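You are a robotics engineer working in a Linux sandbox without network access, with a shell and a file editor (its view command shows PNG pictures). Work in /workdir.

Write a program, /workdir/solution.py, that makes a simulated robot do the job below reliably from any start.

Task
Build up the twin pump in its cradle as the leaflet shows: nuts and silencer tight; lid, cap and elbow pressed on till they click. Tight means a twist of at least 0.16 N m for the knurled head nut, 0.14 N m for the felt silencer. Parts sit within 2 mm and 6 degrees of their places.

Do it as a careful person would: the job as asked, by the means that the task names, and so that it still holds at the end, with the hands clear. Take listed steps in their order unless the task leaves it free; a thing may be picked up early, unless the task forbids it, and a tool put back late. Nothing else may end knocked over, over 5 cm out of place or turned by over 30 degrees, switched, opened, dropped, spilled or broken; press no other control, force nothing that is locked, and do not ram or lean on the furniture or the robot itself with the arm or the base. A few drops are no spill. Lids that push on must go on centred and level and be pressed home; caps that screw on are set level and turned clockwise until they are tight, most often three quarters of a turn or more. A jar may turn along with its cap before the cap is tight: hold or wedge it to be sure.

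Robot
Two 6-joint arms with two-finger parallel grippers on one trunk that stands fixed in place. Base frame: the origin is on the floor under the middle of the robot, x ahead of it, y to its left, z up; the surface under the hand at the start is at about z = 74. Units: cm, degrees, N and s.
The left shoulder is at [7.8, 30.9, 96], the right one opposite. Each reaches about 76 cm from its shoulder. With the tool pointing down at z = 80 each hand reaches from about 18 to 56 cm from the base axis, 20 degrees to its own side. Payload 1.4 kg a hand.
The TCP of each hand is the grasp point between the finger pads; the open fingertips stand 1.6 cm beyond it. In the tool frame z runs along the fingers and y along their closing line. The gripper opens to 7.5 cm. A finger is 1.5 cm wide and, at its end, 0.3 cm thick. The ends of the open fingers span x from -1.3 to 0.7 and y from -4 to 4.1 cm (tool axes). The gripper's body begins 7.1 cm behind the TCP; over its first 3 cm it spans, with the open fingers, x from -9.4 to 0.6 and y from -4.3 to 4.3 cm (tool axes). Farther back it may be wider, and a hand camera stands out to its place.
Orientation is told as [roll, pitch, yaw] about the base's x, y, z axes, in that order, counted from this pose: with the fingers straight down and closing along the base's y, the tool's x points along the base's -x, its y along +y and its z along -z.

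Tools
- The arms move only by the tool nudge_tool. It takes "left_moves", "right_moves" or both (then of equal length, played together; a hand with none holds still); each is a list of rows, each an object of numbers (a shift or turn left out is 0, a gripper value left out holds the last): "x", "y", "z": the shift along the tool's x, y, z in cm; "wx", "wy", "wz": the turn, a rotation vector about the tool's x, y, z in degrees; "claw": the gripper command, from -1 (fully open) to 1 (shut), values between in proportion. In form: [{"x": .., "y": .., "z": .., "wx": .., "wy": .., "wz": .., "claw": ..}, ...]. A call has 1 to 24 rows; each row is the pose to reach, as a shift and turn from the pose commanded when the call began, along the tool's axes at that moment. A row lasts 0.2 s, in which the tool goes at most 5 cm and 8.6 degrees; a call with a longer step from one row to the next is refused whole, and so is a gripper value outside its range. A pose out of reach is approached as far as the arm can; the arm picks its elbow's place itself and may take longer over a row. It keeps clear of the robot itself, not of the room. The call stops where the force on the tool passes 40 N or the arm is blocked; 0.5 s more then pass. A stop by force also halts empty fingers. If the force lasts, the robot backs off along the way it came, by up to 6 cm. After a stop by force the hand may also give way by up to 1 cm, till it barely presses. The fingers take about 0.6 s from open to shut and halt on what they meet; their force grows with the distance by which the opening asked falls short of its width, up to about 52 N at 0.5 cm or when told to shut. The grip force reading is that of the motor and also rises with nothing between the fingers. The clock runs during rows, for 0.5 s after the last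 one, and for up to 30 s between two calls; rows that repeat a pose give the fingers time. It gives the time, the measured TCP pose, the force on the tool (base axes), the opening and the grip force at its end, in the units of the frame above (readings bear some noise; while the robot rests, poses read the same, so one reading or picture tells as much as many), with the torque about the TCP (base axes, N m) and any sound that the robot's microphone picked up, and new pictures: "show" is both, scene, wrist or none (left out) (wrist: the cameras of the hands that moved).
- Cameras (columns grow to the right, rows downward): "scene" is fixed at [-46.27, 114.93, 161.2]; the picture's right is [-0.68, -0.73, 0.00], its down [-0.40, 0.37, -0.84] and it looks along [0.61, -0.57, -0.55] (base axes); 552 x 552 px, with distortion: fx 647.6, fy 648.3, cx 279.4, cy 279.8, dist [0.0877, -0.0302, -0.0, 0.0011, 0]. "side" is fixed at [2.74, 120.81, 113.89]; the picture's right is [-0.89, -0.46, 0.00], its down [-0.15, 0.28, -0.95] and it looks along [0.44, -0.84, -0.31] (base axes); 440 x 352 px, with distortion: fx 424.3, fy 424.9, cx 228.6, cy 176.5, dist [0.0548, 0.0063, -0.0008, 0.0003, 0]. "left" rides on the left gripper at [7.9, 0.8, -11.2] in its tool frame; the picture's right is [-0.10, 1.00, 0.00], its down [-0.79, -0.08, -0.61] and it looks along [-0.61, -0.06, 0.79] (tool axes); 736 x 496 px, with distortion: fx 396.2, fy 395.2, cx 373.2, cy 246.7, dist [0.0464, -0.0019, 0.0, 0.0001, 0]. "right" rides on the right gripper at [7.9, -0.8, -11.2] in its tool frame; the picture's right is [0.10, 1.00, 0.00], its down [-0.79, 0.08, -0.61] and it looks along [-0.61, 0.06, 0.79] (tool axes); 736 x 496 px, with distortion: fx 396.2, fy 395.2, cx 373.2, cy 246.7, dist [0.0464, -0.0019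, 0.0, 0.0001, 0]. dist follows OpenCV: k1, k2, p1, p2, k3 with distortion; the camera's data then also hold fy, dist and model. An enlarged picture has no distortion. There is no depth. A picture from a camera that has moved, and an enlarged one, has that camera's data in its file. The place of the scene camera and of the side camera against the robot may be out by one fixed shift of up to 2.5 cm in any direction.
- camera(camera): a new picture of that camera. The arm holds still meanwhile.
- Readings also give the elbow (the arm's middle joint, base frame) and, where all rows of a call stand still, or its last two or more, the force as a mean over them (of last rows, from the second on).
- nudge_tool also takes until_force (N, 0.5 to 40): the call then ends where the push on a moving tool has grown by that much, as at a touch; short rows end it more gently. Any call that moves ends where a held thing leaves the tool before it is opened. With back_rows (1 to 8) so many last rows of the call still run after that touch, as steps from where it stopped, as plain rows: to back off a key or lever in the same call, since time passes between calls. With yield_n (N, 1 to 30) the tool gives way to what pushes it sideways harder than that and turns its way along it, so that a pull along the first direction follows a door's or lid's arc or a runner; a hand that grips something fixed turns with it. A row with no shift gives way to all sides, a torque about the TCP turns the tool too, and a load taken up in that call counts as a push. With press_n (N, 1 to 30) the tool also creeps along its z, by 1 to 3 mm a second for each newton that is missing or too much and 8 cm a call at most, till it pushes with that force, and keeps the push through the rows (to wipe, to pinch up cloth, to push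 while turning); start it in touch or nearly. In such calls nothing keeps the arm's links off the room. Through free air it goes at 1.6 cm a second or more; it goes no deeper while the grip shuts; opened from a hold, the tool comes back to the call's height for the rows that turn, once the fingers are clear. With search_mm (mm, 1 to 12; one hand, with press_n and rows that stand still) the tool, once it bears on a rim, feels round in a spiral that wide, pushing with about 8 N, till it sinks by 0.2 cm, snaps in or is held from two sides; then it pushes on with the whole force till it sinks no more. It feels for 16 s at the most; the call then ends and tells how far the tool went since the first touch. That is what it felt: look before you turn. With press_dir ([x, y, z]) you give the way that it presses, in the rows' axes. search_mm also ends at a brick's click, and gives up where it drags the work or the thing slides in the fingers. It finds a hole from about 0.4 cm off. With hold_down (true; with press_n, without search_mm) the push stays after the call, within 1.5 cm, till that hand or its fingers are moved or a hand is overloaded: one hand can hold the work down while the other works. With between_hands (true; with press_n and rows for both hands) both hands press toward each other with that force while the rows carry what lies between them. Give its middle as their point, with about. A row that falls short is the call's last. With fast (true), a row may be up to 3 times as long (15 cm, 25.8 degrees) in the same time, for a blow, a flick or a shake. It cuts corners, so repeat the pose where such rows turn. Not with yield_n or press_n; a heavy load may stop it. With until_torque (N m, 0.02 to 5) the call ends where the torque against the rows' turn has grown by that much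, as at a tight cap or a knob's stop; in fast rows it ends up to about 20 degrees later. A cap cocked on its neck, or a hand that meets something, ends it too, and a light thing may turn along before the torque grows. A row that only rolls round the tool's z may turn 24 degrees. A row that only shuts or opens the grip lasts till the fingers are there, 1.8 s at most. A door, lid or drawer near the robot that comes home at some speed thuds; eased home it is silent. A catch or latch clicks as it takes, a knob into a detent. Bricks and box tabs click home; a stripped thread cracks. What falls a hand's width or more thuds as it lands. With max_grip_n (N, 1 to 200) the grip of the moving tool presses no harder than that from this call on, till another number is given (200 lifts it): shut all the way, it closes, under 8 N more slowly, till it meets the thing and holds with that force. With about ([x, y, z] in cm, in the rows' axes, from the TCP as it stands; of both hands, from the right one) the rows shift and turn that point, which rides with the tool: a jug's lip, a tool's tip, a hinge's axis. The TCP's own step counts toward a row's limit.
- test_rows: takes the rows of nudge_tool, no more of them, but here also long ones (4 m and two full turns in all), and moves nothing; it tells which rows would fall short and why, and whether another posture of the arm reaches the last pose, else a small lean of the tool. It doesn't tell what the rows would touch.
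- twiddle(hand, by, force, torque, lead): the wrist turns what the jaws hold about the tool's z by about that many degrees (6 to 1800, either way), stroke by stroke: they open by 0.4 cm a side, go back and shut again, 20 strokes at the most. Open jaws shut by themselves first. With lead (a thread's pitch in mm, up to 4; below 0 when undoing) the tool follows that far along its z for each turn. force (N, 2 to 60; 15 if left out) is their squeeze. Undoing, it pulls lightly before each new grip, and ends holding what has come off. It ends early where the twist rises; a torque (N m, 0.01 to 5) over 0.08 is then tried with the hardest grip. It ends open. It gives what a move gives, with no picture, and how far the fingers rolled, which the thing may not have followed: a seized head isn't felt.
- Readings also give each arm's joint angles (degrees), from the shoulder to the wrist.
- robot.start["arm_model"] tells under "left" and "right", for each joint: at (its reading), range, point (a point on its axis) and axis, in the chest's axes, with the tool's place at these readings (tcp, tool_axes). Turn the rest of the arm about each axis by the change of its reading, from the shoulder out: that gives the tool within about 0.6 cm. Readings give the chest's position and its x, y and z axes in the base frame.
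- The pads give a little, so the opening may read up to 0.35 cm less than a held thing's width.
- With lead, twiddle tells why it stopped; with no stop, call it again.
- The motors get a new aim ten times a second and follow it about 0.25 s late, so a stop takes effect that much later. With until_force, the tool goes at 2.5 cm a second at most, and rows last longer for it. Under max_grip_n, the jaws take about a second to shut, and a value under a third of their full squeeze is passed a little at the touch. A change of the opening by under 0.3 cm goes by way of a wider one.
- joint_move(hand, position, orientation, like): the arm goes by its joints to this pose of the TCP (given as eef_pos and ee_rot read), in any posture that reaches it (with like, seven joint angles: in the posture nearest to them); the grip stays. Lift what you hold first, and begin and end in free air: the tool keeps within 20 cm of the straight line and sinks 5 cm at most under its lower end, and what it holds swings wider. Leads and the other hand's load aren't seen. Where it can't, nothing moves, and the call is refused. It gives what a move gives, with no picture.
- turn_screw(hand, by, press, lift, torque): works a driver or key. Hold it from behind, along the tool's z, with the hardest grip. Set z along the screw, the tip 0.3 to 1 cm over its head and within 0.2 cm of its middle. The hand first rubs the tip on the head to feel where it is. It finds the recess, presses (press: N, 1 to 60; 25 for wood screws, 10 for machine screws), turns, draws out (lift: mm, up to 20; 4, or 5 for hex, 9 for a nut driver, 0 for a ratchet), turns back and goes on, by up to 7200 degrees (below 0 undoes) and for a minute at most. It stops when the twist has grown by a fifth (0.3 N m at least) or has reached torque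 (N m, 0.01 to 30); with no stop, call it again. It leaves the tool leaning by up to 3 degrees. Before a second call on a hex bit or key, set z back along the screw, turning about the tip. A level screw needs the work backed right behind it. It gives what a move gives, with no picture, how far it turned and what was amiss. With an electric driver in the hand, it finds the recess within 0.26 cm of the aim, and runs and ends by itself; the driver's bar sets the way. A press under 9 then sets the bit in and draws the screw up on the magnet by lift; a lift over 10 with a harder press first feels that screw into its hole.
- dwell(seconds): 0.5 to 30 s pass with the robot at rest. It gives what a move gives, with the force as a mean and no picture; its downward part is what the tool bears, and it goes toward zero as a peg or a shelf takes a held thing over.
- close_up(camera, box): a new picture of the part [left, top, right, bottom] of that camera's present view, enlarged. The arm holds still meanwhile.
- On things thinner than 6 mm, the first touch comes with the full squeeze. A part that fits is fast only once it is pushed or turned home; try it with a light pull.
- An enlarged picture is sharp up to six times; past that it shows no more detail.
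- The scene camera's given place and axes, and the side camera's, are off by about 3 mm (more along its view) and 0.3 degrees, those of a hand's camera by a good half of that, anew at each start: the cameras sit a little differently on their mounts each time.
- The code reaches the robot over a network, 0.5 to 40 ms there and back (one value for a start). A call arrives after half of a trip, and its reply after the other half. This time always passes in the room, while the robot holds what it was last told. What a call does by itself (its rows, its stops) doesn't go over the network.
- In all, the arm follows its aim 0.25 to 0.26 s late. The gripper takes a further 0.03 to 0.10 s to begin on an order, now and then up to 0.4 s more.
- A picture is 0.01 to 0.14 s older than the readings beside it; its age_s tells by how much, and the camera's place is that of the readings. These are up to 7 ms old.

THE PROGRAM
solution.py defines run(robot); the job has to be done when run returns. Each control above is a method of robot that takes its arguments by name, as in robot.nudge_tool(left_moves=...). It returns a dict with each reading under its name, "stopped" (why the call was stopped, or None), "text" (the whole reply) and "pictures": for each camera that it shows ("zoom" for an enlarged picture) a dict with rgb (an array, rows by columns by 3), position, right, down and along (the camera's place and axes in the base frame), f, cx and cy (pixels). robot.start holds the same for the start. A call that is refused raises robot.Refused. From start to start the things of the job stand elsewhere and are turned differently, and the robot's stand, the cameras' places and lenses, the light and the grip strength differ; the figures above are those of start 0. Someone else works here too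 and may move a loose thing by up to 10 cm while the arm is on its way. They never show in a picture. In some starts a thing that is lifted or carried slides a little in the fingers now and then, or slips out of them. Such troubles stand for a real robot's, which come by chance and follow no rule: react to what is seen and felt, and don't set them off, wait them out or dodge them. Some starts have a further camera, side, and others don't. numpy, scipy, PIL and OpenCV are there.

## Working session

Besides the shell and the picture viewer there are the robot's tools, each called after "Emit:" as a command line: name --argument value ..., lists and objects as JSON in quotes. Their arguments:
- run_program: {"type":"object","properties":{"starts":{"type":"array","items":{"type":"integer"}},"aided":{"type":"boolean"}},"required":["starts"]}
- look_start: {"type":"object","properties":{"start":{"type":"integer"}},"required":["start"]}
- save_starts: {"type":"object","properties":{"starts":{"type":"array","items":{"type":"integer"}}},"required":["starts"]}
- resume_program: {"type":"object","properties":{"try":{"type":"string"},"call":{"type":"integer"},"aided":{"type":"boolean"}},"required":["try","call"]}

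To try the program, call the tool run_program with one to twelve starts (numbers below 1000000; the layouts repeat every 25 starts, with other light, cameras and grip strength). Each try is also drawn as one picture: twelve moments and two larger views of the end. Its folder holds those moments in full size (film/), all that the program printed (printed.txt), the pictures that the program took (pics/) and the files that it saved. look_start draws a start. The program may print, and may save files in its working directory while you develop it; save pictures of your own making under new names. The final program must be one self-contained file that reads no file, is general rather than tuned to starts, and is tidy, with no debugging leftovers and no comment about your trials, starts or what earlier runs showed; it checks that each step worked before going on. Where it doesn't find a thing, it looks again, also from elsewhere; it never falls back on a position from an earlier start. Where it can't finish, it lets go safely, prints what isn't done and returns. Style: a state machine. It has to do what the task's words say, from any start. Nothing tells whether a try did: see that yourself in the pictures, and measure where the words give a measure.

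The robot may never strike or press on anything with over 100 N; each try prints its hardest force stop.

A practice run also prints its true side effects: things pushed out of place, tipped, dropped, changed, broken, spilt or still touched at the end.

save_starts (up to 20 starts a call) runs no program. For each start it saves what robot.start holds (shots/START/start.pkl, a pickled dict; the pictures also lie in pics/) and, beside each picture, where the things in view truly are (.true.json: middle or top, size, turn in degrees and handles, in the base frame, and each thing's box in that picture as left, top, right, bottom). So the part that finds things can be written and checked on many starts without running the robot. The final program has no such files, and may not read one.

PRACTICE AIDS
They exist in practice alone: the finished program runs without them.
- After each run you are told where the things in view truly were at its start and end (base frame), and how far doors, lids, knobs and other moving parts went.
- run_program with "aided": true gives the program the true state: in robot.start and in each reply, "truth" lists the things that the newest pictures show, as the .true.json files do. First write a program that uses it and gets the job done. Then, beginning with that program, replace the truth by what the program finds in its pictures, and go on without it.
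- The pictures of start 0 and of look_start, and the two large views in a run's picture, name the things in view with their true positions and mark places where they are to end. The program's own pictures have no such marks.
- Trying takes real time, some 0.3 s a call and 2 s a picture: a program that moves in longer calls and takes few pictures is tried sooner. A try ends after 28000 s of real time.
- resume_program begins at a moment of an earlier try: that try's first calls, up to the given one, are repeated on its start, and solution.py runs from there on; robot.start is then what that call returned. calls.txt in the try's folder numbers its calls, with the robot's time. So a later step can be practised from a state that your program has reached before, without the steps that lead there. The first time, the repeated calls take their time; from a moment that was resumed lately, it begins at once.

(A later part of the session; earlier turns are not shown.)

```bash
cd /workdir; cat src/a_base.py src/d_arm.py
```

```text
"""Builds up the twin pump in its cradle with a two-armed robot.

Lengths are in cm and angles in degrees. Poses are 4 x 4 matrices.
"""
import itertools

import cv2
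import numpy as np
from scipy.sparse.csgraph import dijkstra
from scipy.spatial import ConvexHull
from scipy.spatial.transform import Rotation

cv2.setNumThreads(1)

TABLE = 74.0
BED = TABLE + 0.3
UP = np.array([0.0, 0.0, 1.0])
DOWNWARD = np.diag([-1.0, 1.0, -1.0])


# ---------------------------------------------------------------- geometry

def turn(vector):
    """Rotation matrix of a rotation vector."""
    return cv2.Rodrigues(np.radians(np.asarray(vector, float)))[0]


def turn_of(matrix):
    """Rotation vector of a rotation matrix."""
    return Rotation.from_matrix(matrix[:3, :3]).as_rotvec(degrees=True)


def pose(position=(0, 0, 0), rotation=None, yaw=0.0):
    out = np.eye(4)
    out[:3, :3] = turn([0, 0, yaw]) if rotation is None else rotation
    out[:3, 3] = position
    return out


def inverse(a):
    return pose(-a[:3, :3].T @ a[:3, 3], a[:3, :3].T)


def carry(a, points):
    return np.asarray(points, float) @ a[:3, :3].T + a[:3, 3]


def shifted(a, shift):
    return pose(a[:3, 3] + shift, a[:3, :3])


def step(six):
    """Pose of a small step: three shifts and a rotation vector."""
    return pose(six[:3], turn(six[3:]))


def step_of(a):
    return np.r_[a[:3, 3], turn_of(a)]


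def adjoint(a):
    """Maps a small step in the frame that `a` describes to one in its parent frame."""
    out = np.zeros((6, 6))
    out[:3, :3] = out[3:, 3:] = a[:3, :3]
    out[:3, 3:] = np.radians(np.cross(a[:3, 3], a[:3, :3].T).T)
    return out


def spread(shift, angle):
    """Covariance of a small step."""
    return np.diag(np.r_[np.broadcast_to(shift, 3), np.broadcast_to(angle, 3)].astype(float) ** 2)


def unit(v):
    return v / np.maximum(np.linalg.norm(v, axis=-1, keepdims=True), 1e-9)


def norm(v):
    return float(np.linalg.norm(v))


def wrap(angle, period=360.0):
    return (angle + period / 2) % period - period / 2


def heading(v):
    return float(np.degrees(np.arctan2(v[1], v[0])))


def yaw_of(a):
    return heading([a[0, 0] + a[1, 1], a[1, 0] - a[0, 1]])


def tilt_of(a):
    return float(np.degrees(np.arccos(np.clip(a[2, 2], -1, 1))))


def level_dir(angle):
    return np.array([np.cos(np.radians(angle)), np.sin(np.radians(angle)), 0.0])


def leaning(yaw, tilt):
    """Rotation of a tool that points down, turned by `yaw`, with its tips swung forward by `tilt`."""
    return turn([0, 0, yaw]) @ turn([0, -tilt, 0]) @ DOWNWARD


# ---------------------------------------------------------------- the arms

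class Chain:
    """The links of one arm. All methods take any number of postures at once."""

    UPPER, FORE, BEND, WRIST, HAND, ASIDE = 26.4, 25.23, 13.77, 7.39, 16.64, 4.39
    LOW = np.array([-148.0, -88.0, BEND + 11, -88.0, 2.0, -118.0])
    HIGH = np.array([173.0, 118.0, 175.0, 88.0, 178.0, 118.0])

    def __init__(self, side):
        self.sign = 1.0 if side == "right" else -1.0
        self.foot = np.array([6.0, -30.0 * self.sign, 96.0])

    def forward(self, joints):
        """The places and the axes of the joints, and the tool's pose."""
        swing, lift, elbow, nod, sway, roll = np.radians(np.moveaxis(np.asarray(joints, float), -1, 0))[..., None]
        out = np.cos(swing) * [1, 0, 0] + np.sin(swing) * [0, self.sign, 0]
        across = np.cross(UP, out)

        def lean(angle):
            return np.sin(angle) * out + np.cos(angle) * UP
        pitch = lift + elbow + nod
        shoulder = self.foot + 2 * out
        middle = shoulder + self.UPPER * lean(lift)
        wrist = middle + self.FORE * lean(lift + elbow - np.radians(self.BEND))
        knuckle = wrist + self.WRIST * lean(pitch)
        z = lean(pitch) * np.sin(sway) + across * self.sign * np.cos(sway)
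        flat = lean(pitch + np.pi / 2)
        x = flat * np.cos(roll) + np.cross(z, flat) * self.sign * np.sin(roll)
        tool = np.zeros(z.shape[:-1] + (4, 4))
        tool[..., :3, :] = np.stack([x, np.cross(z, x), z, knuckle + self.HAND * z + self.ASIDE * x], -1)
        tool[..., 3, 3] = 1
        places = np.stack([shoulder - 2 * out, shoulder, middle, wrist, knuckle, knuckle], -2)
        axes = np.stack([self.sign * np.cross(out, across), across, across, across, self.sign * flat, self.sign * z], -2)
        return places, axes, tool

    def tool(self, joints):
        return self.forward(joints)[2]

    def solve(self, tool):
        """The joint angles for a pose of the tool; out of reach, the elbow is straight."""
        x, z = tool[..., :3, 0], tool[..., :3, 2]
        knuckle = tool[..., :3, 3] - self.HAND * z - self.ASIDE * x - self.foot
        out = unit(knuckle * [1, 1, 0])
        pitch = np.arctan2((z * out).sum(-1), z[..., 2]) % (2 * np.pi)
        sway = np.arcsin(np.clip((z * np.cross(UP, out)).sum(-1), -1, 1))
        far = (knuckle * out).sum(-1) - 2 - self.WRIST * np.sin(pitch)
        high = knuckle[..., 2] - self.WRIST * np.cos(pitch)
        fold = (far ** 2 + high ** 2 - self.UPPER ** 2 - self.FORE ** 2) / (2 * self.UPPER * self.FORE)
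        fold = np.arccos(np.clip(fold, -1, 1))
        lift = np.arctan2(far, high) - np.arctan2(self.FORE * np.sin(fold), self.UPPER + self.FORE * np.cos(fold))
        elbow = fold + np.radians(self.BEND)
        flat = out * np.cos(pitch)[..., None] - UP * np.sin(pitch)[..., None]
        roll = np.arctan2((x * np.cross(z, flat)).sum(-1), (x * flat).sum(-1))
        return np.degrees(np.stack([self.sign * np.arctan2(out[..., 1], out[..., 0]), lift, elbow, pitch - lift - elbow,
                                    np.pi / 2 - self.sign * sway, self.sign * roll], -1))

    def slack(self, joints):
        """Degrees left to the nearest joint limit."""
        return np.minimum(joints - self.LOW, self.HIGH - joints).min(-1)

    def rates(self, joints, point):
        """How a point that rides with the tool shifts and turns for each joint's degree, in base axes."""
        places, axes, _ = self.forward(joints)
        return np.r_[np.radians(np.cross(axes, point - places)).T, axes.T]

    def torques(self, joints):
        """The torque of the arm's weight on each joint, in N m."""
        places, axes, tool = self.forward(joints)
        hand = tool[..., :3, :] @ [-2, 0, -12, 1]
        masses = ((places[..., 1:3, :].mean(-2), 1.0, 2), (places[..., 2:4, :].mean(-2), 1.0, 3),
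                  (places[..., 4, :], 0.6, 4), (hand, 0.7, 6))
        return sum((np.cross(where[..., None, :] - places, -0.098 * mass * UP) * axes).sum(-1) * (np.arange(6) < count)
                   for where, mass, count in masses)


class Gauge:
    """Kalman filter of how the true arms differ from their readings, and of where the pump stands.

    Per arm it holds the joints' zero errors and their give under load, a step of the arm's foot,
    a step of the tool, and a further step of the tool that holds only near the present posture.
    """

    ZERO, GIVE, FOOT, TOOL, LOCAL = (slice(6 * k, 6 * k + 6) for k in range(5))
    PUMP = slice(60, 66)
    LOCAL_DOUBT = np.array([0.06, 0.06, 0.06, 0.2, 0.2, 0.2])

    def __init__(self):
        doubt = np.r_[[2.6] * 6, 0.01, 0.12, 0.25, 0.5, 0.5, 0.4, 0.15, 0.15, 0.15, 0.3, 0.6, 0.2,
                      0.08, 0.08, 0.12, 0.25, 0.25, 0.25, self.LOCAL_DOUBT]
        state = np.zeros(30)
        state[self.GIVE] = 0.0, 0.03, 0.1, 0.6, 1.0, 0.4
        self.state = np.r_[state, state, np.zeros(6)]
        self.doubt = np.diag(np.r_[doubt, doubt, np.full(6, 1e-3)] ** 2)
        self.pump_origin = None

    @property
    def pump(self):
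        return self.pump_origin @ step(self.state[self.PUMP])

    def place_pump(self, where):
        self.pump_origin = where
        self.state[self.PUMP] = 0
        self.doubt[self.PUMP, :] = self.doubt[:, self.PUMP] = 0
        self.doubt[self.PUMP, self.PUMP] = spread([2, 2, 0.06], [0.1, 0.1, 4])

    def learn(self, rows, total, offset, left):
        """Takes in a result `offset` with covariance `left`, where `total` was its covariance beforehand."""
        gain = self.doubt @ rows.T @ np.linalg.inv(total)
        self.state += gain @ offset
        self.doubt -= gain @ (total - left) @ gain.T
        self.doubt = (self.doubt + self.doubt.T) / 2

    def fade(self, first, keep):
        """Lets the local step of the arm whose states begin at `first` fade after a move."""
        local = np.arange(first + self.LOCAL.start, first + self.LOCAL.stop)
        self.state[local] *= keep
        self.doubt[local, :] *= keep
        self.doubt[:, local] *= keep
        self.doubt[local, local] += (1 - keep ** 2) * self.LOCAL_DOUBT ** 2


class Arm:
    """One arm: its readings, its true pose, and moves that allow for the friction in its joints."""

    OPEN = 7.5
    TIPS = np.array([0.0, 0.0, 1.5])
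    FRICTION = np.array([0.22, 0.72, 0.52, 0.5, 0.5, 0.38])
    PLAY = np.array([0.15, 0.03, 0.0, 0.0, 0.08, 0.03])
    JERK = np.array([0.08, 0.14, 0.14, 0.14, 0.08, 0.12])
    SAG = np.array([0.4, 1.2, 1.0, 1.0, 3.0, 2.0])
    STIFFNESS = np.radians([80, 80, 80, 40, 10, 10])
    SUBSETS = np.array(list(itertools.product((0.0, 1.0), repeat=6)))

    def __init__(self, robot, side, gauge):
        self.robot, self.side, self.gauge = robot, side, gauge
        self.chain = Chain(side)
        self.first = 0 if side == "left" else 30
        self.mount = camera_mount(side)
        self.friction, self.sag = self.FRICTION.copy(), np.zeros(6)
        self.joints, self.clicks = None, 0
        self.take(robot.start)
        self.aim, self.astray = self.joints.copy(), True
        # The joints' errors are known to all but cancel at the fingertips.
        posture = np.array([0.0, 26.0, 94.0, 60.0, 90.0, 0.0])
        rows = self.sensitivity(posture)[:3]
        miss = step_of(inverse(self.true(posture)) @ shifted(self.chain.tool(posture), -0.4 * UP))[:3]
        total, noise = rows @ gauge.doubt @ rows.T, 0.3 ** 2 * np.eye(3)
        share = total @ np.linalg.inv(total + noise)
        gauge.learn(rows, total, share @ miss, share @ noise)

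    # -- readings and true poses

    def take(self, reply):
        turned = Rotation.from_euler("xyz", reply[self.side + "_ee_rot"], degrees=True).as_matrix()
        joints = self.chain.solve(pose(reply[self.side + "_eef_pos"], turned @ DOWNWARD))
        if self.joints is not None:
            self.gauge.fade(self.first, 0.98 * np.exp(-norm(joints - self.joints) / 25))
        self.joints = joints
        self.width = float(reply[self.side + "_width"])
        self.force = np.array(reply[self.side + "_wrist_force"], float)
        self.reply = reply
        heard = reply.get("text", "").partition("heard:")[2]
        self.clicks += "snap" in heard or "click" in heard

    def errors(self, part):
        return self.gauge.state[self.first:self.first + 30][part]

    def foot_step(self):
        foot = pose(self.chain.foot)
        return foot @ step(self.errors(Gauge.FOOT)) @ inverse(foot)

    def bend(self, joints):
        return self.errors(Gauge.ZERO) + self.errors(Gauge.GIVE) * self.chain.torques(joints)

    def true(self, joints):
        """The tool's true pose at these readings."""
        return self.foot_step() @ self.chain.tool(joints + self.bend(joints)) @ step(
            self.errors(Gauge.TOOL) + self.errors(Gauge.LOCAL))

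    def joints_for(self, tool):
        """The readings at which the tool truly has this pose."""
        links = self.chain.solve(inverse(self.foot_step()) @ tool @ inverse(
            step(self.errors(Gauge.TOOL) + self.errors(Gauge.LOCAL))))
        return links - self.bend(links - self.errors(Gauge.ZERO))

    def slack(self, joints):
        return np.minimum(self.chain.slack(joints), (joints + self.bend(joints))[..., 2] - Chain.LOW[2])

    @property
    def links(self):
        """The readings less the play in the gears."""
        return self.joints - self.PLAY * np.clip((self.aim - self.joints) / 0.3, -1, 1)

    @property
    def tool(self):
        return self.true(self.links)

    @property
    def camera(self):
        return self.tool @ self.mount

    def sensitivity(self, joints):
        """How the tool's true pose, as a step in its own frame, changes with the gauge's states."""
        tool = self.true(joints)
        rates = np.kron(np.eye(2), tool[:3, :3].T) @ self.chain.rates(joints + self.bend(joints), tool[:3, 3])
        rows = np.zeros((6, len(self.gauge.state)))
        rows[:, self.first:self.first + 30] = np.c_[
            rates, rates * self.chain.torques(joints), adjoint(inverse(tool) @ pose(self.chain.foot)), np.eye(6), np.eye(6)]
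        return rows

    # -- moves

    def claw(self, width):
        return float(np.clip(1 - 2 * width / self.OPEN, -1, 1))

    def send(self, aims, width=None, **options):
        """Plays these joint aims as rows of one call."""
        back = inverse(self.chain.tool(self.aim))
        rows = [dict(zip(("x", "y", "z", "wx", "wy", "wz"), map(float, step_of(back @ tool))))
                for tool in self.chain.tool(np.array(aims))]
        if width is not None:
            rows = [dict(row, claw=self.claw(width)) for row in rows]
        self.take(self.robot.nudge_tool(**{self.side + "_moves": rows}, **options))
        self.aim = np.array(aims[-1])
        if self.reply["stopped"]:
            self.aim = self.joints.copy()
        elif "out of reach" in self.reply["text"] or np.abs(self.aim - self.joints).max() > 14:
            self.aim, self.astray = self.joints.copy(), True
        return self.reply

    def leads(self, way):
        """How far the aims must run ahead for the joints to move this way against their friction."""
        return np.where(way == 0, self.aim - self.joints, self.sag + way * self.friction)

    def learn_leads(self, way):
        """Takes note of how far the joints lag after they have moved this way in free air."""
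        miss = self.aim - self.joints - self.leads(way)
        usual = miss.clip(-0.4, 0.4)
        self.sag = np.clip(self.sag + 0.15 * usual + 0.7 * (miss - usual).clip(-self.SAG / 2, self.SAG / 2), -self.SAG, self.SAG)
        self.friction = np.clip(self.friction + 0.06 * usual * way, 0.5 * self.FRICTION, 1.6 * self.FRICTION)

    def strain(self, force, point, joints):
        """How far the aims must lie beyond the joints for a point of the tool to push with this force."""
        rates = self.chain.rates(joints, carry(self.chain.tool(joints), point))
        return np.degrees(rates[:3].T @ force) / 100 / self.STIFFNESS

    def follow(self, path, pace=4.0, width=None, push=None, **options):
        """Moves through these readings, gently at both ends, at `pace` cm a row at most. False if stopped.

        With `push`, the fingertips bear down with so many newtons all along.
        """
        path, stride = np.r_[[self.joints], path], 3 if options.get("fast") else 1
        tools = self.chain.tool(path)
        shifts = np.linalg.norm(np.diff(tools[:, :3, 3], axis=0), axis=1)
        turns = Rotation.from_matrix(tools[:-1, :3, :3].transpose(0, 2, 1) @ tools[1:, :3, :3]).magnitude()
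        swings = np.abs(np.diff(path[:, :3], axis=0)).max(1)
        needs = [shifts / pace, np.degrees(turns) / min(1.7 * pace + 1, 7.5 * stride), swings / min(1.5 + 2 * pace, 8)]
        run = np.r_[0, np.cumsum(np.max(needs, 0) + 1e-6)]
        ease = 2.5 if path[-1, 2] < 70 and run[-1] > 1.5 else 1.0
        count = int(np.ceil(run[-1] + (1 + ease) / 2))
        speeds = np.minimum(np.minimum(np.arange(count) + 0.5, (np.arange(count)[::-1] + 0.5) / ease), 1.0)
        marks = np.r_[0, np.cumsum(speeds)] * run[-1] / speeds.sum()
        stations = np.stack([np.interp(marks, run, column) for column in path.T], 1)
        aims, turning, change = [], stations[0], np.zeros(6)
        idle = self.aim - self.joints if push is None else self.sag
        for station in stations[1:]:
            moved = np.abs(station - turning) > 0.08
            change = np.where(moved, np.where((station - turning) * change > 0, change, 0) + station - turning, change)
            turning = np.where(moved, station, turning)
            aims.append(station + np.where(change == 0, idle, self.leads(np.sign(change)))
                        + self.strain(-(push or 0) * UP, self.TIPS, station))
        aims = self.short_rows(aims, stride)
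        for first in range(0, len(aims), 24):
            if self.send(aims[first:first + 24], width, **options)["stopped"]:
                return False
        if push is None and run[-1] > 3:
            self.learn_leads(np.sign(change) * (np.abs(change) > 1))
        return True

    def short_rows(self, aims, stride=1):
        """Keeps the aims short of a straight elbow, and splits rows that would be refused as too long."""
        rows, last = [], self.aim
        for aim in np.maximum(aims, Chain.LOW - 1.5):
            move = step_of(inverse(self.chain.tool(last)) @ self.chain.tool(aim))
            count = int(max(norm(move[:3]) / 4.7, norm(move[3:]) / 8.2) / stride) + 1
            rows += [last + (aim - last) * k / count for k in range(1, count + 1)]
            last = aim
        return rows

    def line(self, start, goal):
        """The readings along a straight move of the tool."""
        shift, turned = goal[:3, 3] - start[:3, 3], turn_of(goal[:3, :3] @ start[:3, :3].T)
        count = int(max(norm(shift) / 0.6, norm(turned) / 3)) + 1
        return self.joints_for(np.array([pose(start[:3, 3] + shift * k / count, turn(turned * k / count) @ start[:3, :3])
                                         for k in range(1, count + 1)]))

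    def glide(self, goal, pace=1.5, **options):
        """Moves the tool straight to a true pose."""
        return self.follow(self.line(self.tool, goal), pace, **options)

    def miss(self, goal, point):
        """What is left to go, in base axes, at a point of the tool."""
        tool = self.tool
        return np.r_[carry(goal, point) - carry(tool, point), turn_of(goal[:3, :3] @ tool[:3, :3].T)]

    def rates(self, point):
        return self.chain.rates(self.joints, carry(self.chain.tool(self.joints), point))

    def best_change(self, miss, point, scales):
        """The change of the joints that best removes the miss, sparing joints whose jerks would do more harm."""
        rates = self.rates(point) / scales[:, None]
        used = rates * self.SUBSETS[:, None, :]
        changes = np.linalg.solve(used.transpose(0, 2, 1) @ used + 0.02 * np.eye(6),
                                  (used.transpose(0, 2, 1) @ (miss / scales))[..., None])[..., 0]
        costs = ((changes @ rates.T - miss / scales) ** 2).sum(1) + self.SUBSETS @ ((self.JERK * rates) ** 2).sum(0)
        return changes[np.argmin(costs[1:]) + 1]

    def creep(self, goal, point, scales):
        """One small move toward a true pose, in free air."""
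        change = self.best_change(self.miss(goal, point), point, scales)
        before, way = self.joints, np.sign(change)
        aim = self.links + change + self.leads(way) + self.PLAY * way
        aim = np.where(way * (aim - self.aim) < np.abs(change) * 0.6, self.aim + 0.6 * change, aim)
        self.send(self.short_rows([np.where(way == 0, self.aim, aim)]))
        self.learn_leads(way * (way * (self.joints - before) > 0.25))

    def settle(self, goal, point=(0, 0, 0), across=0.06, along=0.12, angle=1.0, tries=8):
        """Brings a point of the tool to its place in free air, within these bounds. True if it got there."""
        scales = np.array([across, across, along, angle, angle, 0.7 * angle])
        for attempt in range(tries + 1):
            miss = self.miss(goal, point) / scales
            if max(norm(miss[:2]), abs(miss[2]), norm(miss[3:])) < 1 + 0.08 * attempt:
                return True
            if attempt < tries:
                self.creep(goal, point, scales)
        return False

    def bear(self, force, point):
        """Makes a point of the tool push with this force, in base axes, from where it is."""
        aim = self.joints + self.sag + self.strain(force, point, self.joints)
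        self.send(self.short_rows([(self.aim + aim) / 2, aim]))

    def relax(self):
        self.bear(np.zeros(3), self.TIPS)

    def grip(self, width, rows=1, **options):
        return self.send([self.aim] * rows, width, **options)

    def regain(self):
        """Makes the aim known again after the robot has moved it by itself. Needs free air."""
        aim = self.chain.tool(self.aim)
        angles = Rotation.from_matrix(aim[:3, :3] @ DOWNWARD).as_euler("xyz", degrees=True)
        self.take(self.robot.joint_move(hand=self.side, position=aim[:3, 3].tolist(), orientation=angles.tolist(),
                                        like=list(self.reply[self.side + "_joint angles"])))
        self.astray, self.sag = False, np.zeros(6)

    # -- pictures

    def picture(self):
        return View(self.robot.camera(camera=self.side)["pictures"][self.side])

    def close_up(self, lens, points, sharpness=55.0):
        """An enlarged picture of these points of the camera's frame, with at most so many pixels to the cm."""
        pixels = lens.project(points).clip(0, lens.size - 1)
        least = lens.focal[0] / (sharpness * points[:, 2].mean())
        size = np.clip(max((np.ptp(pixels, axis=0) / lens.size).max() * 1.1, least), 0.17, 1) * lens.size
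        corner = np.clip((pixels.min(0) + pixels.max(0) - size) / 2, 0, lens.size - size)
        box = [int(value) for value in np.r_[corner, corner + size]]
        return View(self.robot.close_up(camera=self.side, box=box)["pictures"]["zoom"])
```

```bash
cd /workdir; cat src/g_hand.py src/e_route.py
```

```text
# ---------------------------------------------------------------- looking and handling

class Trouble(Exception):
    """A step did not go as planned."""


def withdrawn(tools, straight, rise):
    """Tool poses lifted by `rise`: straight up for the first stretch, then also back along the fingers."""
    back = UP - tools[..., :3, 2]
    lifted = np.array(tools)
    lifted[..., :3, 3] += min(rise, straight) * UP + max(rise - straight, 0) * back / back[..., 2:]
    return lifted


class Hand(Arm):
    """An arm at work on the bench."""

    CLEAR = 8.5
    RAKE_WIDTH, RAKE_PUSH = 0.8, 3.0
    RAKES = np.array([leaning(sway, tilt) @ turn([0, 0, roll]) for sway in (-45, -15, 0, 15, 45)
                      for tilt in (-20, 0, 15, 30, 40, 45, 50, 55, 60, 65, 70) for roll in (-90, -65, -40, 0, 40, 65, 90)])

    def __init__(self, robot, side, bench):
        super().__init__(robot, side, bench.gauge)
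        self.bench, self.other = bench, None
        self.lens = View(robot.start["pictures"][side])
        self.part = self.grasp = self.hold = None
        self.random = np.random.default_rng(0)

    # -- getting about

    def bulk(self):
        """The room that this arm takes up."""
        centres = np.r_[carry(self.tool, hand_balls(self.side, self.width)[0]), self.chain.forward(self.joints)[0][2:]]
        shape = Shape().solid((centres[:, None] + 4.5 * np.r_[np.eye(3), -np.eye(3)]).reshape(-1, 3))
        return shape.prism(circle(7, self.chain.foot[:2], 8), 86, 125)

    def obstacles(self, without=None):
        return self.bench.obstacles(without).add(self.other.bulk())

    def travel(self, joints, width=None):
        """Goes to a posture by a clear way."""
        load = carry(self.hold, self.part.kind.bulk) if self.part else None
        path = Space(self, self.obstacles(), max(self.width, width or 0), load).route(self.joints, joints)
        if path is None:
            raise Trouble("no clear way")
        if not self.follow(path, 3.0 if self.part else 4.0, width):
            raise Trouble("the arm was stopped on its way")
        if self.astray:
            self.regain()

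    def slide(self, goal, pace=1.5, **options):
        if not self.glide(goal, pace, **options):
            raise Trouble("the hand met something")

    def park(self):
        sign = self.chain.sign
        joints = self.joints_for(pose([22, -52 * sign, 102], leaning(-50 * sign, 5)))
        if np.abs(joints - self.joints).max() > 8:
            self.travel(joints)

    def rate(self, tools, width, obstacles, straight, rise, need=0.3):
        """The cost of working at each of these poses and of leaving it upward; infinite if that can't be done."""
        costs, space = np.zeros(len(tools)), Space(self, obstacles, width)
        heights = np.linspace(0, rise, int(rise / 2.2) + 2)
        postures = [self.joints_for(withdrawn(tools, straight, height)) for height in heights]
        slack = np.min([self.slack(joints) for joints in postures], 0)
        costs += np.where(slack > 2, 0.1 * np.maximum(12 - slack, 0) + 0.003 * np.abs(postures[0][:, 5]), np.inf)
        narrowest = np.full(len(tools), 1.2)
        for joints in postures:
            alive = np.flatnonzero(np.isfinite(costs) & (narrowest > need))
            if len(alive):
                narrowest[alive] = np.minimum(narrowest[alive], space.gaps(joints[alive], 1.2, graze=2.0))
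        return np.where(narrowest > need, costs + 2 * (1.2 - narrowest), np.inf)

    def pick_costs(self, kind, grasp, poses, obstacles):
        """For each pose of a part, the cost of the best way to reach it with this grasp, and that way."""
        ways = poses[:, None] @ kind.alike(np.eye(4))
        costs = self.rate(grasp.tool(ways.reshape(-1, 4, 4)), grasp.wide, obstacles, 1.5, self.CLEAR).reshape(len(poses), -1)
        return costs.min(1), ways[np.arange(len(poses)), costs.argmin(1)]

    def hook(self, part, shift, obstacles):
        """The best way to set the fingertips behind an edge of a part to rake it along, and its cost."""
        kind, ahead = part.kind, unit(shift)
        rotations = turn([0, 0, heading(part.place - self.chain.foot)]) @ self.RAKES
        corners, fingers = tip_corners(rotations, self.RAKE_WIDTH), rotations[:, :, 2]
        lows = np.exp((corners[..., 2].min(1, keepdims=True) - corners[..., 2]) / 0.15)
        tips = (corners * lows[..., None]).sum(1) / lows.sum(1, keepdims=True)
        tilts = np.degrees(np.arccos(-fingers[:, 2]))
        slopes = 90 - tilts - 9 * np.abs(rotations[:, 2, 1])
        costs = 0.02 * tilts + 0.15 * np.maximum(35 - slopes, 0) + 0.003 * (1 + unit(fingers * [1, 1, 0]) @ ahead) * tilts ** 2
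        behind = kind.extent(-ahead @ part.level[:3, :3]) + 0.55 + ((corners - tips[:, None]) @ ahead).max(1)
        dips = np.minimum(0.55 * np.tan(np.radians(slopes.clip(5, 60))), kind.rim - 0.1)
        places = [part.level[:3, 3] - behind[:, None] * ahead + (kind.rim - dips[:, None]) * UP - tips]
        totals = [costs]
        for hole in kind.holes:
            places.append(carry(part.level, hole) - 0.15 * ahead - 0.3 * UP - tips)
            tipping = max(carry(pose(yaw=yaw_of(part.pose)), hole) @ ahead + kind.rim - kind.extent(ahead @ part.level[:3, :3]), 0)
            totals.append(np.where(lows.sum(1) < 1.1, costs + 1.5 + tipping, np.inf))
        tools = np.tile(np.eye(4), (len(places) * len(rotations), 1, 1))
        tools[:, :3, :3], tools[:, :3, 3] = np.tile(rotations, (len(places), 1, 1)), np.concatenate(places)
        totals = np.concatenate(totals)
        for share, rise in ((0, self.CLEAR), (1, self.CLEAR), (0.5, 1.0)):
            alive = np.flatnonzero(totals < 12)
            if not len(alive):
                return np.inf, None
            moved = tools[alive]
            moved[:, :3, 3] += share * shift
            totals[alive] += self.rate(moved, self.RAKE_WIDTH, obstacles, 1.5, rise, 0.6) / 3
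        best = np.argmin(totals)
        return totals[best], Grasp(inverse(tools[best]) @ part.level, self.RAKE_WIDTH, round(tilts[best % len(tilts)]), 0.0)

    def outlooks(self, count=200):
        """Random postures high over the table."""
        draws = self.random.uniform([20, -80, 90, -10, -115], [62, 80, 112, 55, 115], (8 * count, 5))
        joints = self.joints_for(np.array([
            pose(self.chain.foot * [1, 1, 0] + far * level_dir(swing) + z * UP, leaning(swing, tilt) @ turn([0, 0, roll]))
            for far, swing, z, tilt, roll in draws]))
        joints = joints[self.slack(joints) > 6]
        gaps, heights = Space(self, self.obstacles(), self.OPEN).room(joints, 4.0)
        return joints[(gaps > 3.5) & (heights > 12)][:count]

    def sees(self, joints, points, blinds, far=52.0):
        """For each posture, how steeply the camera sees each point; 0 where it doesn't see it well."""
        cover, values = self.cover(), []
        for camera in self.true(joints) @ self.mount:
            seen = carry(inverse(camera), points)
            good = Bench.well_seen(self.lens, camera, points, far) & self.lens.holds(self.lens.project(seen), 35)
            good[good] = ~cover.hides(np.zeros(3), seen[good], 0.5) & ~blinds.hides(camera[:3, 3], points[good], 0.8)
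            values.append(good * ((camera[2, 3] - points[:, 2]) / np.linalg.norm(seen, axis=1)) ** 2)
        return np.array(values)

    # -- looking

    def cover(self, load=True):
        """What the hand puts before its camera, in the camera's frame."""
        shape = Shape().add(hand_cover(self.width), inverse(self.mount))
        return shape.add(self.part.kind.shape, inverse(self.mount) @ self.hold) if self.part and load else shape

    def zoom(self, points, sharpness=55.0):
        return self.close_up(self.lens, carry(inverse(self.camera), points), sharpness)

    def find_mount(self):
        """Finds how the camera sits on the hand, from the fingers at two openings."""
        doubt = adjoint(self.mount) @ spread(0.12, 0.25) @ adjoint(self.mount).T
        for width in (2.6, self.OPEN):
            self.grip(width, 3)
            fit = Fit(self.picture(), finger_shape(self.side, self.width), inverse(self.mount), doubt).run(2, 500)
            if fit.score > 0.4:
                self.mount, doubt = inverse(fit.pose), fit.left

    def sight(self, view, shape, where, own, cover, on_pump=False, keep=2, tries=800):
        """Fits a shape that should stand at `where`, give or take `own` and what the gauge leaves open."""
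        rows = -adjoint(inverse(where) @ self.tool) @ self.sensitivity(self.links)
        if on_pump:
            rows[:, Gauge.PUMP] = adjoint(inverse(where) @ self.gauge.pump)
        doubt = rows @ self.gauge.doubt @ rows.T + own
        return Fit(view, shape, inverse(self.camera) @ where, doubt, cover).run(keep, tries), rows

    def trust(self, fit, rows):
        self.gauge.learn(rows, fit.doubt, fit.offset, fit.left)

    def see_pump(self, view, extra=None, keep=2, tries=800):
        """Sets the gauge by the pump in this picture. True if the pump showed well enough."""
        cover = self.cover()
        if extra:
            cover.add(extra.kind.shape, inverse(self.camera) @ self.gauge.pump @ extra.pose)
        fit, rows = self.sight(view, self.bench.assembly(), self.gauge.pump, spread(0.01, 0.05), cover, True, keep, tries)
        if fit.score > 0.55 and fit.count > 90:
            self.trust(fit, rows)
            return True
        return False

    def see_part(self, part, doubt):
        """Measures a loose part anew from close by. True if it is there."""
        kind = part.kind
        view = self.zoom(carry(part.pose, kind.hull * [1 + 2 * doubt / kind.radius, 1 + 2 * doubt / kind.radius, 1]))
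        cover = self.cover().add(self.bench.obstacles(part), inverse(self.camera))
        own = spread([doubt, doubt, 0.04], [0.25, 0.25, 8 * doubt if kind.period else 0.1])
        fit, rows = self.sight(view, kind.shape, part.level, own, cover)
        if fit.score < 0.55 or kind.paint.match(view, fit.pose[None], self.bench.mask(
                view, self.camera, self.bench.blinds().add(self.cover(), self.camera)))[0][0] < 0.6:
            return False
        self.trust(fit, rows)
        part.pose, part.rank = self.camera @ fit.pose, fit.score
        return True

    @property
    def holds(self):
        return self.part is not None and abs(self.width - self.grasp.width + 0.15) < 0.45

    def feel_hold(self):
        if not self.holds:
            raise Trouble("the %s is not in the fingers" % self.part.kind.name)

    def see_hold(self, view):
        """Measures how the part lies in the fingers. Raises Trouble if it isn't there."""
        kind, cover = self.part.kind, self.cover(load=False)
        self.feel_hold()
        lever = adjoint(inverse(self.hold) @ pose([0, 0, 1.0]))
        best = None
        for shift, swing, tries in ((0.1, 1.5, 300), (0.5, 9.0, 1500)):
            doubt = lever @ spread([shift, 0.04, shift], [0.8, swing, 0.8]) @ lever.T
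            fit = Fit(view, kind.shape, inverse(self.mount) @ self.hold, doubt, cover).run(2, tries)
            best = fit if best is None or fit.score > best.score + 0.05 else best
            if best.score > 0.75:
                break
        if best.score < 0.45:
            raise Trouble("the %s doesn't show in the fingers" % kind.name)
        self.hold = self.mount @ best.pose

    # -- handling loose parts

    def pick(self, part, grasp):
        """From above a part that has just been measured, takes it and lifts it clear."""
        kind, nip = part.kind, (0, 0, 1.0)
        straight = 1.5 if part.rest else 0.5
        self.slide(withdrawn(grasp.tool(part.pose), straight, min(grasp.depth + 0.8, 4.0)), 2.0)
        if not self.see_part(part, 0.2):
            raise Trouble("the %s is no longer there" % kind.name)
        goal = grasp.tool(part.pose)
        self.slide(withdrawn(goal, straight, 0.5), 1.0)
        self.settle(shifted(goal, 0.3 * UP), nip, 0.08, 0.2, 1.5, 4)
        self.settle(goal, nip, 0.1, 0.08, 1.5, 3)
        hold = inverse(self.tool) @ part.pose
        self.grip(grasp.width + 0.5)
        self.grip(0.0)
        if abs(self.width - grasp.width + 0.15) > 0.4:
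            self.grip(grasp.wide)
            self.leave(straight, self.CLEAR)
            raise Trouble("the fingers missed the %s" % kind.name)
        hold[1, :] = grasp.hold[1, :]
        self.part, self.grasp = part, grasp
        self.hold = pose(hold[:3, 3], Rotation.from_matrix(hold[:3, :3]).as_matrix())
        self.bench.loose.remove(part)
        self.leave(straight, self.CLEAR, 1.5)
        self.feel_hold()

    def leave(self, straight, rise, pace=2.0):
        """Lifts the hand clear."""
        tool = self.tool
        bend = withdrawn(tool, straight, straight)
        path = np.r_[self.line(tool, bend), self.line(bend, withdrawn(tool, straight, rise))]
        self.follow(path[:max(np.argmax(np.r_[self.slack(path), -1] < 0), 1)], pace)

    def let_go(self, straight, rise):
        """Opens the fingers, gently at first, and lifts them off the part."""
        grasp, self.part = self.grasp, None
        self.grip(grasp.loose, 2)
        self.leave(straight, rise, 1.2)

    def put(self, where):
        """Sets the held part down on the table."""
        part, kind = self.part, self.part.kind
        self.travel(self.joints_for(withdrawn(where @ inverse(self.hold), 1.5, self.CLEAR)))
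        self.slide(withdrawn(where @ inverse(self.hold), 1.5, 1.5), 2.0)
        self.see_hold(self.zoom(carry(self.tool @ self.hold, kind.hull)))
        goal = where @ inverse(self.hold)
        self.settle(shifted(goal, 0.6 * UP), self.hold[:3, 3], 0.3, 0.2, 0.8, 4)
        self.touch_down(goal)
        part.pose, part.rest = self.tool @ self.hold, 0.0
        part.pose = part.level
        self.bench.loose.append(part)
        self.grip(self.grasp.loose, 2)
        self.grip(self.grasp.wide)
        self.part = None
        self.leave(1.5, self.CLEAR)

    def drag(self, part, hook, shift):
        """From above a part, sets the fingertips behind one of its edges and rakes it over the table."""
        self.slide(withdrawn(hook.tool(part.pose), 1.5, 2.0), 2.0)
        self.see_part(part, 0.2)
        goal = hook.tool(part.pose)
        self.settle(shifted(goal, 1.2 * UP), self.TIPS, 0.12, 0.3, 2.5, 5)
        self.touch_down(goal)
        self.bear(-self.RAKE_PUSH * UP, self.TIPS)
        start = self.tool
        self.follow(self.line(start, shifted(start, shift)), 0.8, push=self.RAKE_PUSH)
        part.pose = shifted(part.pose, ((self.tool - start)[:3, 3] - 0.4 * unit(shift)) * [1, 1, 0])
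        self.relax()
        self.leave(1.5, self.CLEAR)

    def sink(self, depth, owed):
        """Aims the tool lower by `depth`, and makes up what is `owed` sideways and in turn. Returns how far it sank.

        What the move leaves open is written back to `owed`.
        """
        before, point = self.tool, self.hold[:3, 3] if self.part else (0, 0, 1.5)
        owed[2] = -depth
        change = self.best_change(owed, point, np.array([0.05, 0.05, 0.08, 0.8, 0.8, 0.6]))
        owed -= self.rates(point) @ change
        way, lag = np.sign(change), self.aim - self.joints
        self.send(self.short_rows([self.aim + change + np.where(way * lag < 0.15, self.leads(way) - lag, 0)]))
        return (carry(before, point) - carry(self.tool, point))[2]

    def touch_down(self, goal):
        """Lowers the tool in short steps till it rests on something near this pose."""
        short, owed = 0.0, np.zeros(6)
        for _ in range(12):
            height = (self.tool - goal)[2, 3]
            depth = np.clip(0.6 * height, 0.15, 0.4)
            short = max(short + depth - self.sink(depth, owed) - 0.03, 0)
            if short > 0.2 and height < 0.6 or short > 0.6 or height < -0.7:
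                return

    # -- fitting

    def line_up(self, seat, height):
        """Brings the held part exactly over its seat, by pictures of both."""
        kind = self.part.kind
        for _ in range(4):
            spot = self.gauge.pump @ seat
            self.settle(shifted(spot, height * UP) @ inverse(self.hold), self.hold[:3, 3], 0.05, 0.15, 0.8, 6)
            before = inverse(self.gauge.pump) @ self.tool @ self.hold
            view = self.zoom(np.r_[carry(self.tool @ self.hold, kind.hull), carry(spot, kind.hull)], 42.0)
            self.see_hold(view)
            if not self.see_pump(view):
                self.see_pump(self.picture())
            after = inverse(self.gauge.pump) @ self.tool @ self.hold
            if np.linalg.norm(carry(after, kind.bulk[[0, -1]]) - carry(before, kind.bulk[[0, -1]]), axis=1).max() < 0.2:
                break
        self.settle(shifted(self.gauge.pump @ seat, height * UP) @ inverse(self.hold), self.hold[:3, 3], 0.05, 0.2, 0.8, 5)

    def over(self, seat):
        """How high the held part is over its seat."""
        return (self.tool @ self.hold - self.gauge.pump @ seat)[2, 3]

    def enter(self, seat, depth, limit):
        """Lowers the held part till it is `depth` over its seat, clicks, or withstands a push of `limit` newtons."""
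        clicks, short, force, owed = self.clicks, 0.0, 0.0, np.zeros(6)
        while self.over(seat) > depth and force < limit and self.clicks == clicks:
            height = self.over(seat)
            if short < 0.35:
                down = min(0.25 if height > self.part.kind.lead - 0.4 else 0.6, max(height - max(depth, 0), 0) + 0.2)
                if height > self.part.kind.lead + 0.05:
                    owed = self.miss(self.gauge.pump @ seat @ inverse(self.hold), self.hold[:3, 3])
                short = max(short + down - self.sink(down, owed) - 0.05, 0)
            else:
                force = max(force + 2.0, 5.0)
                self.bear(-force * UP, self.hold[:3, 3])
                if height - self.over(seat) > 0.3 and self.over(seat) > 0.6:
                    self.relax()
                    short = force = 0.0
            self.feel_hold()
        self.relax()

    # -- screwing

    def stroke_plan(self, kind, spot, obstacles):
        """The grasp that turns a part farthest at this spot, and the yaws at which a stroke begins and ends."""
        yaws = heading(spot[:3, 3] - self.chain.foot) + np.arange(130, -131, -5.0)
        poses, best = upright_poses(spot[None, :3, 3], yaws, spot[2, 3]), (0, None, 0, 0)
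        for grasp in kind.grasps((13, 8, 20)):
            free = self.rate(grasp.tool(poses), grasp.wide, obstacles, 20, 1.0, 0.1) < 3.2
            free &= self.joints_for(grasp.tool(poses))[:, 2] > Chain.BEND + 28
            ends = np.flatnonzero(np.diff(np.r_[False, free, False])).reshape(-1, 2)
            for first, last in ends:
                if last - first > best[0] + 3:
                    best = last - first, grasp, yaws[first], yaws[last - 1]
        if best[0] < 8:
            raise Trouble("no room to turn the %s" % kind.name)
        return best[1:]

    def yaw_at(self, spot, hold):
        """The yaw of a part held so, counted on from the arm's heading without a jump."""
        ahead = heading(spot[:3, 3] - self.chain.foot)
        return ahead + wrap(yaw_of(self.tool @ hold) - ahead)

    def swing(self, spot, hold, yaw, pace, **options):
        """Turns the hand about the upright line through the spot. False if it was stopped."""
        now = self.yaw_at(spot, hold)
        poses = upright_poses(spot[None, :3, 3], np.linspace(now, yaw, int(abs(yaw - now) / 3) + 2)[1:], spot[2, 3])
        return self.follow(self.joints_for(poses @ inverse(hold)), pace, fast=pace > 4, **options)

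    @property
    def twist(self):
        """The clockwise torque that the hand puts on what it holds, friction included."""
        return self.reply[self.side + "_ft_torque"][2]

# ---------------------------------------------------------------- room to move

class Space:
    """The room that an arm has among obstacles, with a given opening and load."""

    ROOMY, HIGH = 1.7, 7.8

    def __init__(self, arm, obstacles, width, load=None):
        self.arm, self.obstacles = arm, obstacles
        self.hand = self.centres, self.radii = hand_balls(arm.side, width)
        self.low = self.centres[:, 2] > -0.5
        if load is not None:
            self.centres = np.r_[self.centres, load]
            self.radii = np.r_[self.radii, np.zeros(len(load))]
            self.low = np.r_[self.low, np.ones(len(load), bool)]

    def gaps(self, joints, enough=ROOMY, graze=0.0):
        """The narrowest gap at each posture. Fingertips and load may come `graze` nearer to the table."""
        return np.minimum(*self.room(joints, enough, graze))

    def room(self, joints, enough=ROOMY, graze=0.0):
        """For each posture, the gap to the obstacles and the height over the table."""
        tools = self.arm.true(joints)
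        centres = self.centres @ tools[:, :3, :3].transpose(0, 2, 1) + tools[:, None, :3, 3]
        places, axes, _ = self.arm.chain.forward(joints)
        motor = -self.arm.chain.sign * axes[:, 4]
        links = [places[:, 2] + share * (places[:, 3] - places[:, 2]) for share in (0.3, 0.5, 0.7, 0.85, 1.0)]
        links += [places[:, 3:5].mean(1), places[:, 4] + 3.5 * motor, places[:, 4] + 6.5 * motor]
        centres = np.concatenate([centres, np.stack(links, 1)], 1)
        radii = np.r_[self.radii, np.full(len(links), 4.6)]
        above = centres[..., 2] - radii - TABLE + graze * np.r_[self.low, np.zeros(len(links))]
        gaps = np.minimum(self.obstacles.gaps(centres, radii, enough).min(1), self.own_gaps(joints, enough))
        return gaps, above.min(1)

    def own_gaps(self, joints, enough):
        """How near the hand comes to the trunk and to its own arm, by the readings, as the robot itself judges it."""
        (centres, radii), (places, _, tools) = self.hand, self.arm.chain.forward(joints)
        centres = centres @ tools[:, :3, :3].transpose(0, 2, 1) + tools[:, None, :3, 3]
        upper, offsets = unit(places[:, 2:3] - places[:, 1:2]), centres - places[:, 1:2]
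        along = (offsets * upper).sum(2, keepdims=True).clip(0, Chain.UPPER)
        gaps = [np.linalg.norm(offsets - along * upper, axis=2) - radii - 5.5,
                np.linalg.norm((centres - self.arm.chain.foot)[..., :2], axis=2) - radii - 6.6,
                TRUNK.gaps(centres, radii, enough + 0.9) - 0.9]
        return np.min(gaps, (0, 2))

    def route(self, start, goal):
        """Readings along a clear way between two postures, or None."""
        ends = np.array([start, goal])
        end_gaps, end_heights = self.room(ends)
        end_places = self.arm.chain.tool(ends)[:, :3, 3]

        def leg(a, b):
            count = int(np.abs((b - a) * [1.0, 1.0, 0.8, 0.5, 0.4, 0.3]).max() / 1.2) + 1
            return a + np.outer(np.arange(1, count + 1) / count, b - a)

        def clear(joints):
            away = np.linalg.norm(self.arm.chain.tool(joints)[:, None, :3, 3] - end_places, axis=2)
            gaps, heights = self.room(joints)
            roomy = gaps >= np.minimum((end_gaps - 0.15 + 0.15 * away).min(1), self.ROOMY - 0.2)
            high = heights >= np.minimum((end_heights - 0.5 + 0.25 * away).min(1), self.HIGH)
            return roomy & high & (self.arm.slack(joints) > min(self.arm.slack(ends).min() - 0.1, 0))

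        if clear(leg(start, goal)).all():
            return leg(start, goal)
        random = np.random.default_rng(0)
        for count, wander in ((60, 1.0), (150, 1.6)):
            nodes = start + np.outer(random.uniform(-0.5, 1.5, count).clip(0, 1), goal - start)
            change = random.normal(size=(count, 6)) * [4, 0, 9, 6, 4, 8] * wander
            change[:, 1] = -random.uniform(2, 32 * wander, count)
            change[:, 3] -= change[:, 1] * random.uniform(0.3, 1, count) + change[:, 2]
            nodes = nodes + change
            raised = np.array([shifted(tool, UP * rise) for tool in self.arm.true(ends) for rise in (2, 4, 7, 11, 16)])
            nodes = np.r_[self.arm.joints_for(raised), nodes]
            nodes = nodes[self.arm.slack(nodes) > 3]
            nodes = np.r_[ends, nodes[clear(nodes)]]
            lengths = np.linalg.norm((nodes[:, None] - nodes) * [1.0, 1.0, 0.8, 0.5, 0.4, 0.3], axis=2) + 4
            lengths[0, 1] = lengths[1, 0] = np.inf
            checked = set()
            for _ in range(4 * count):
                total, before = dijkstra(np.where(np.isfinite(lengths), lengths, 0), indices=1, return_predecessors=True)
                if not np.isfinite(total[0]):
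                    break
                stops = [0]
                while stops[-1] != 1:
                    stops.append(before[stops[-1]])
                for a, b in zip(stops, stops[1:]):
                    if (a, b) not in checked and not clear(leg(nodes[a], nodes[b])).all():
                        lengths[a, b] = lengths[b, a] = np.inf
                        break
                    checked.add((a, b))
                else:
                    return np.concatenate([leg(nodes[a], nodes[b]) for a, b in zip(stops, stops[1:])])
        return None
```

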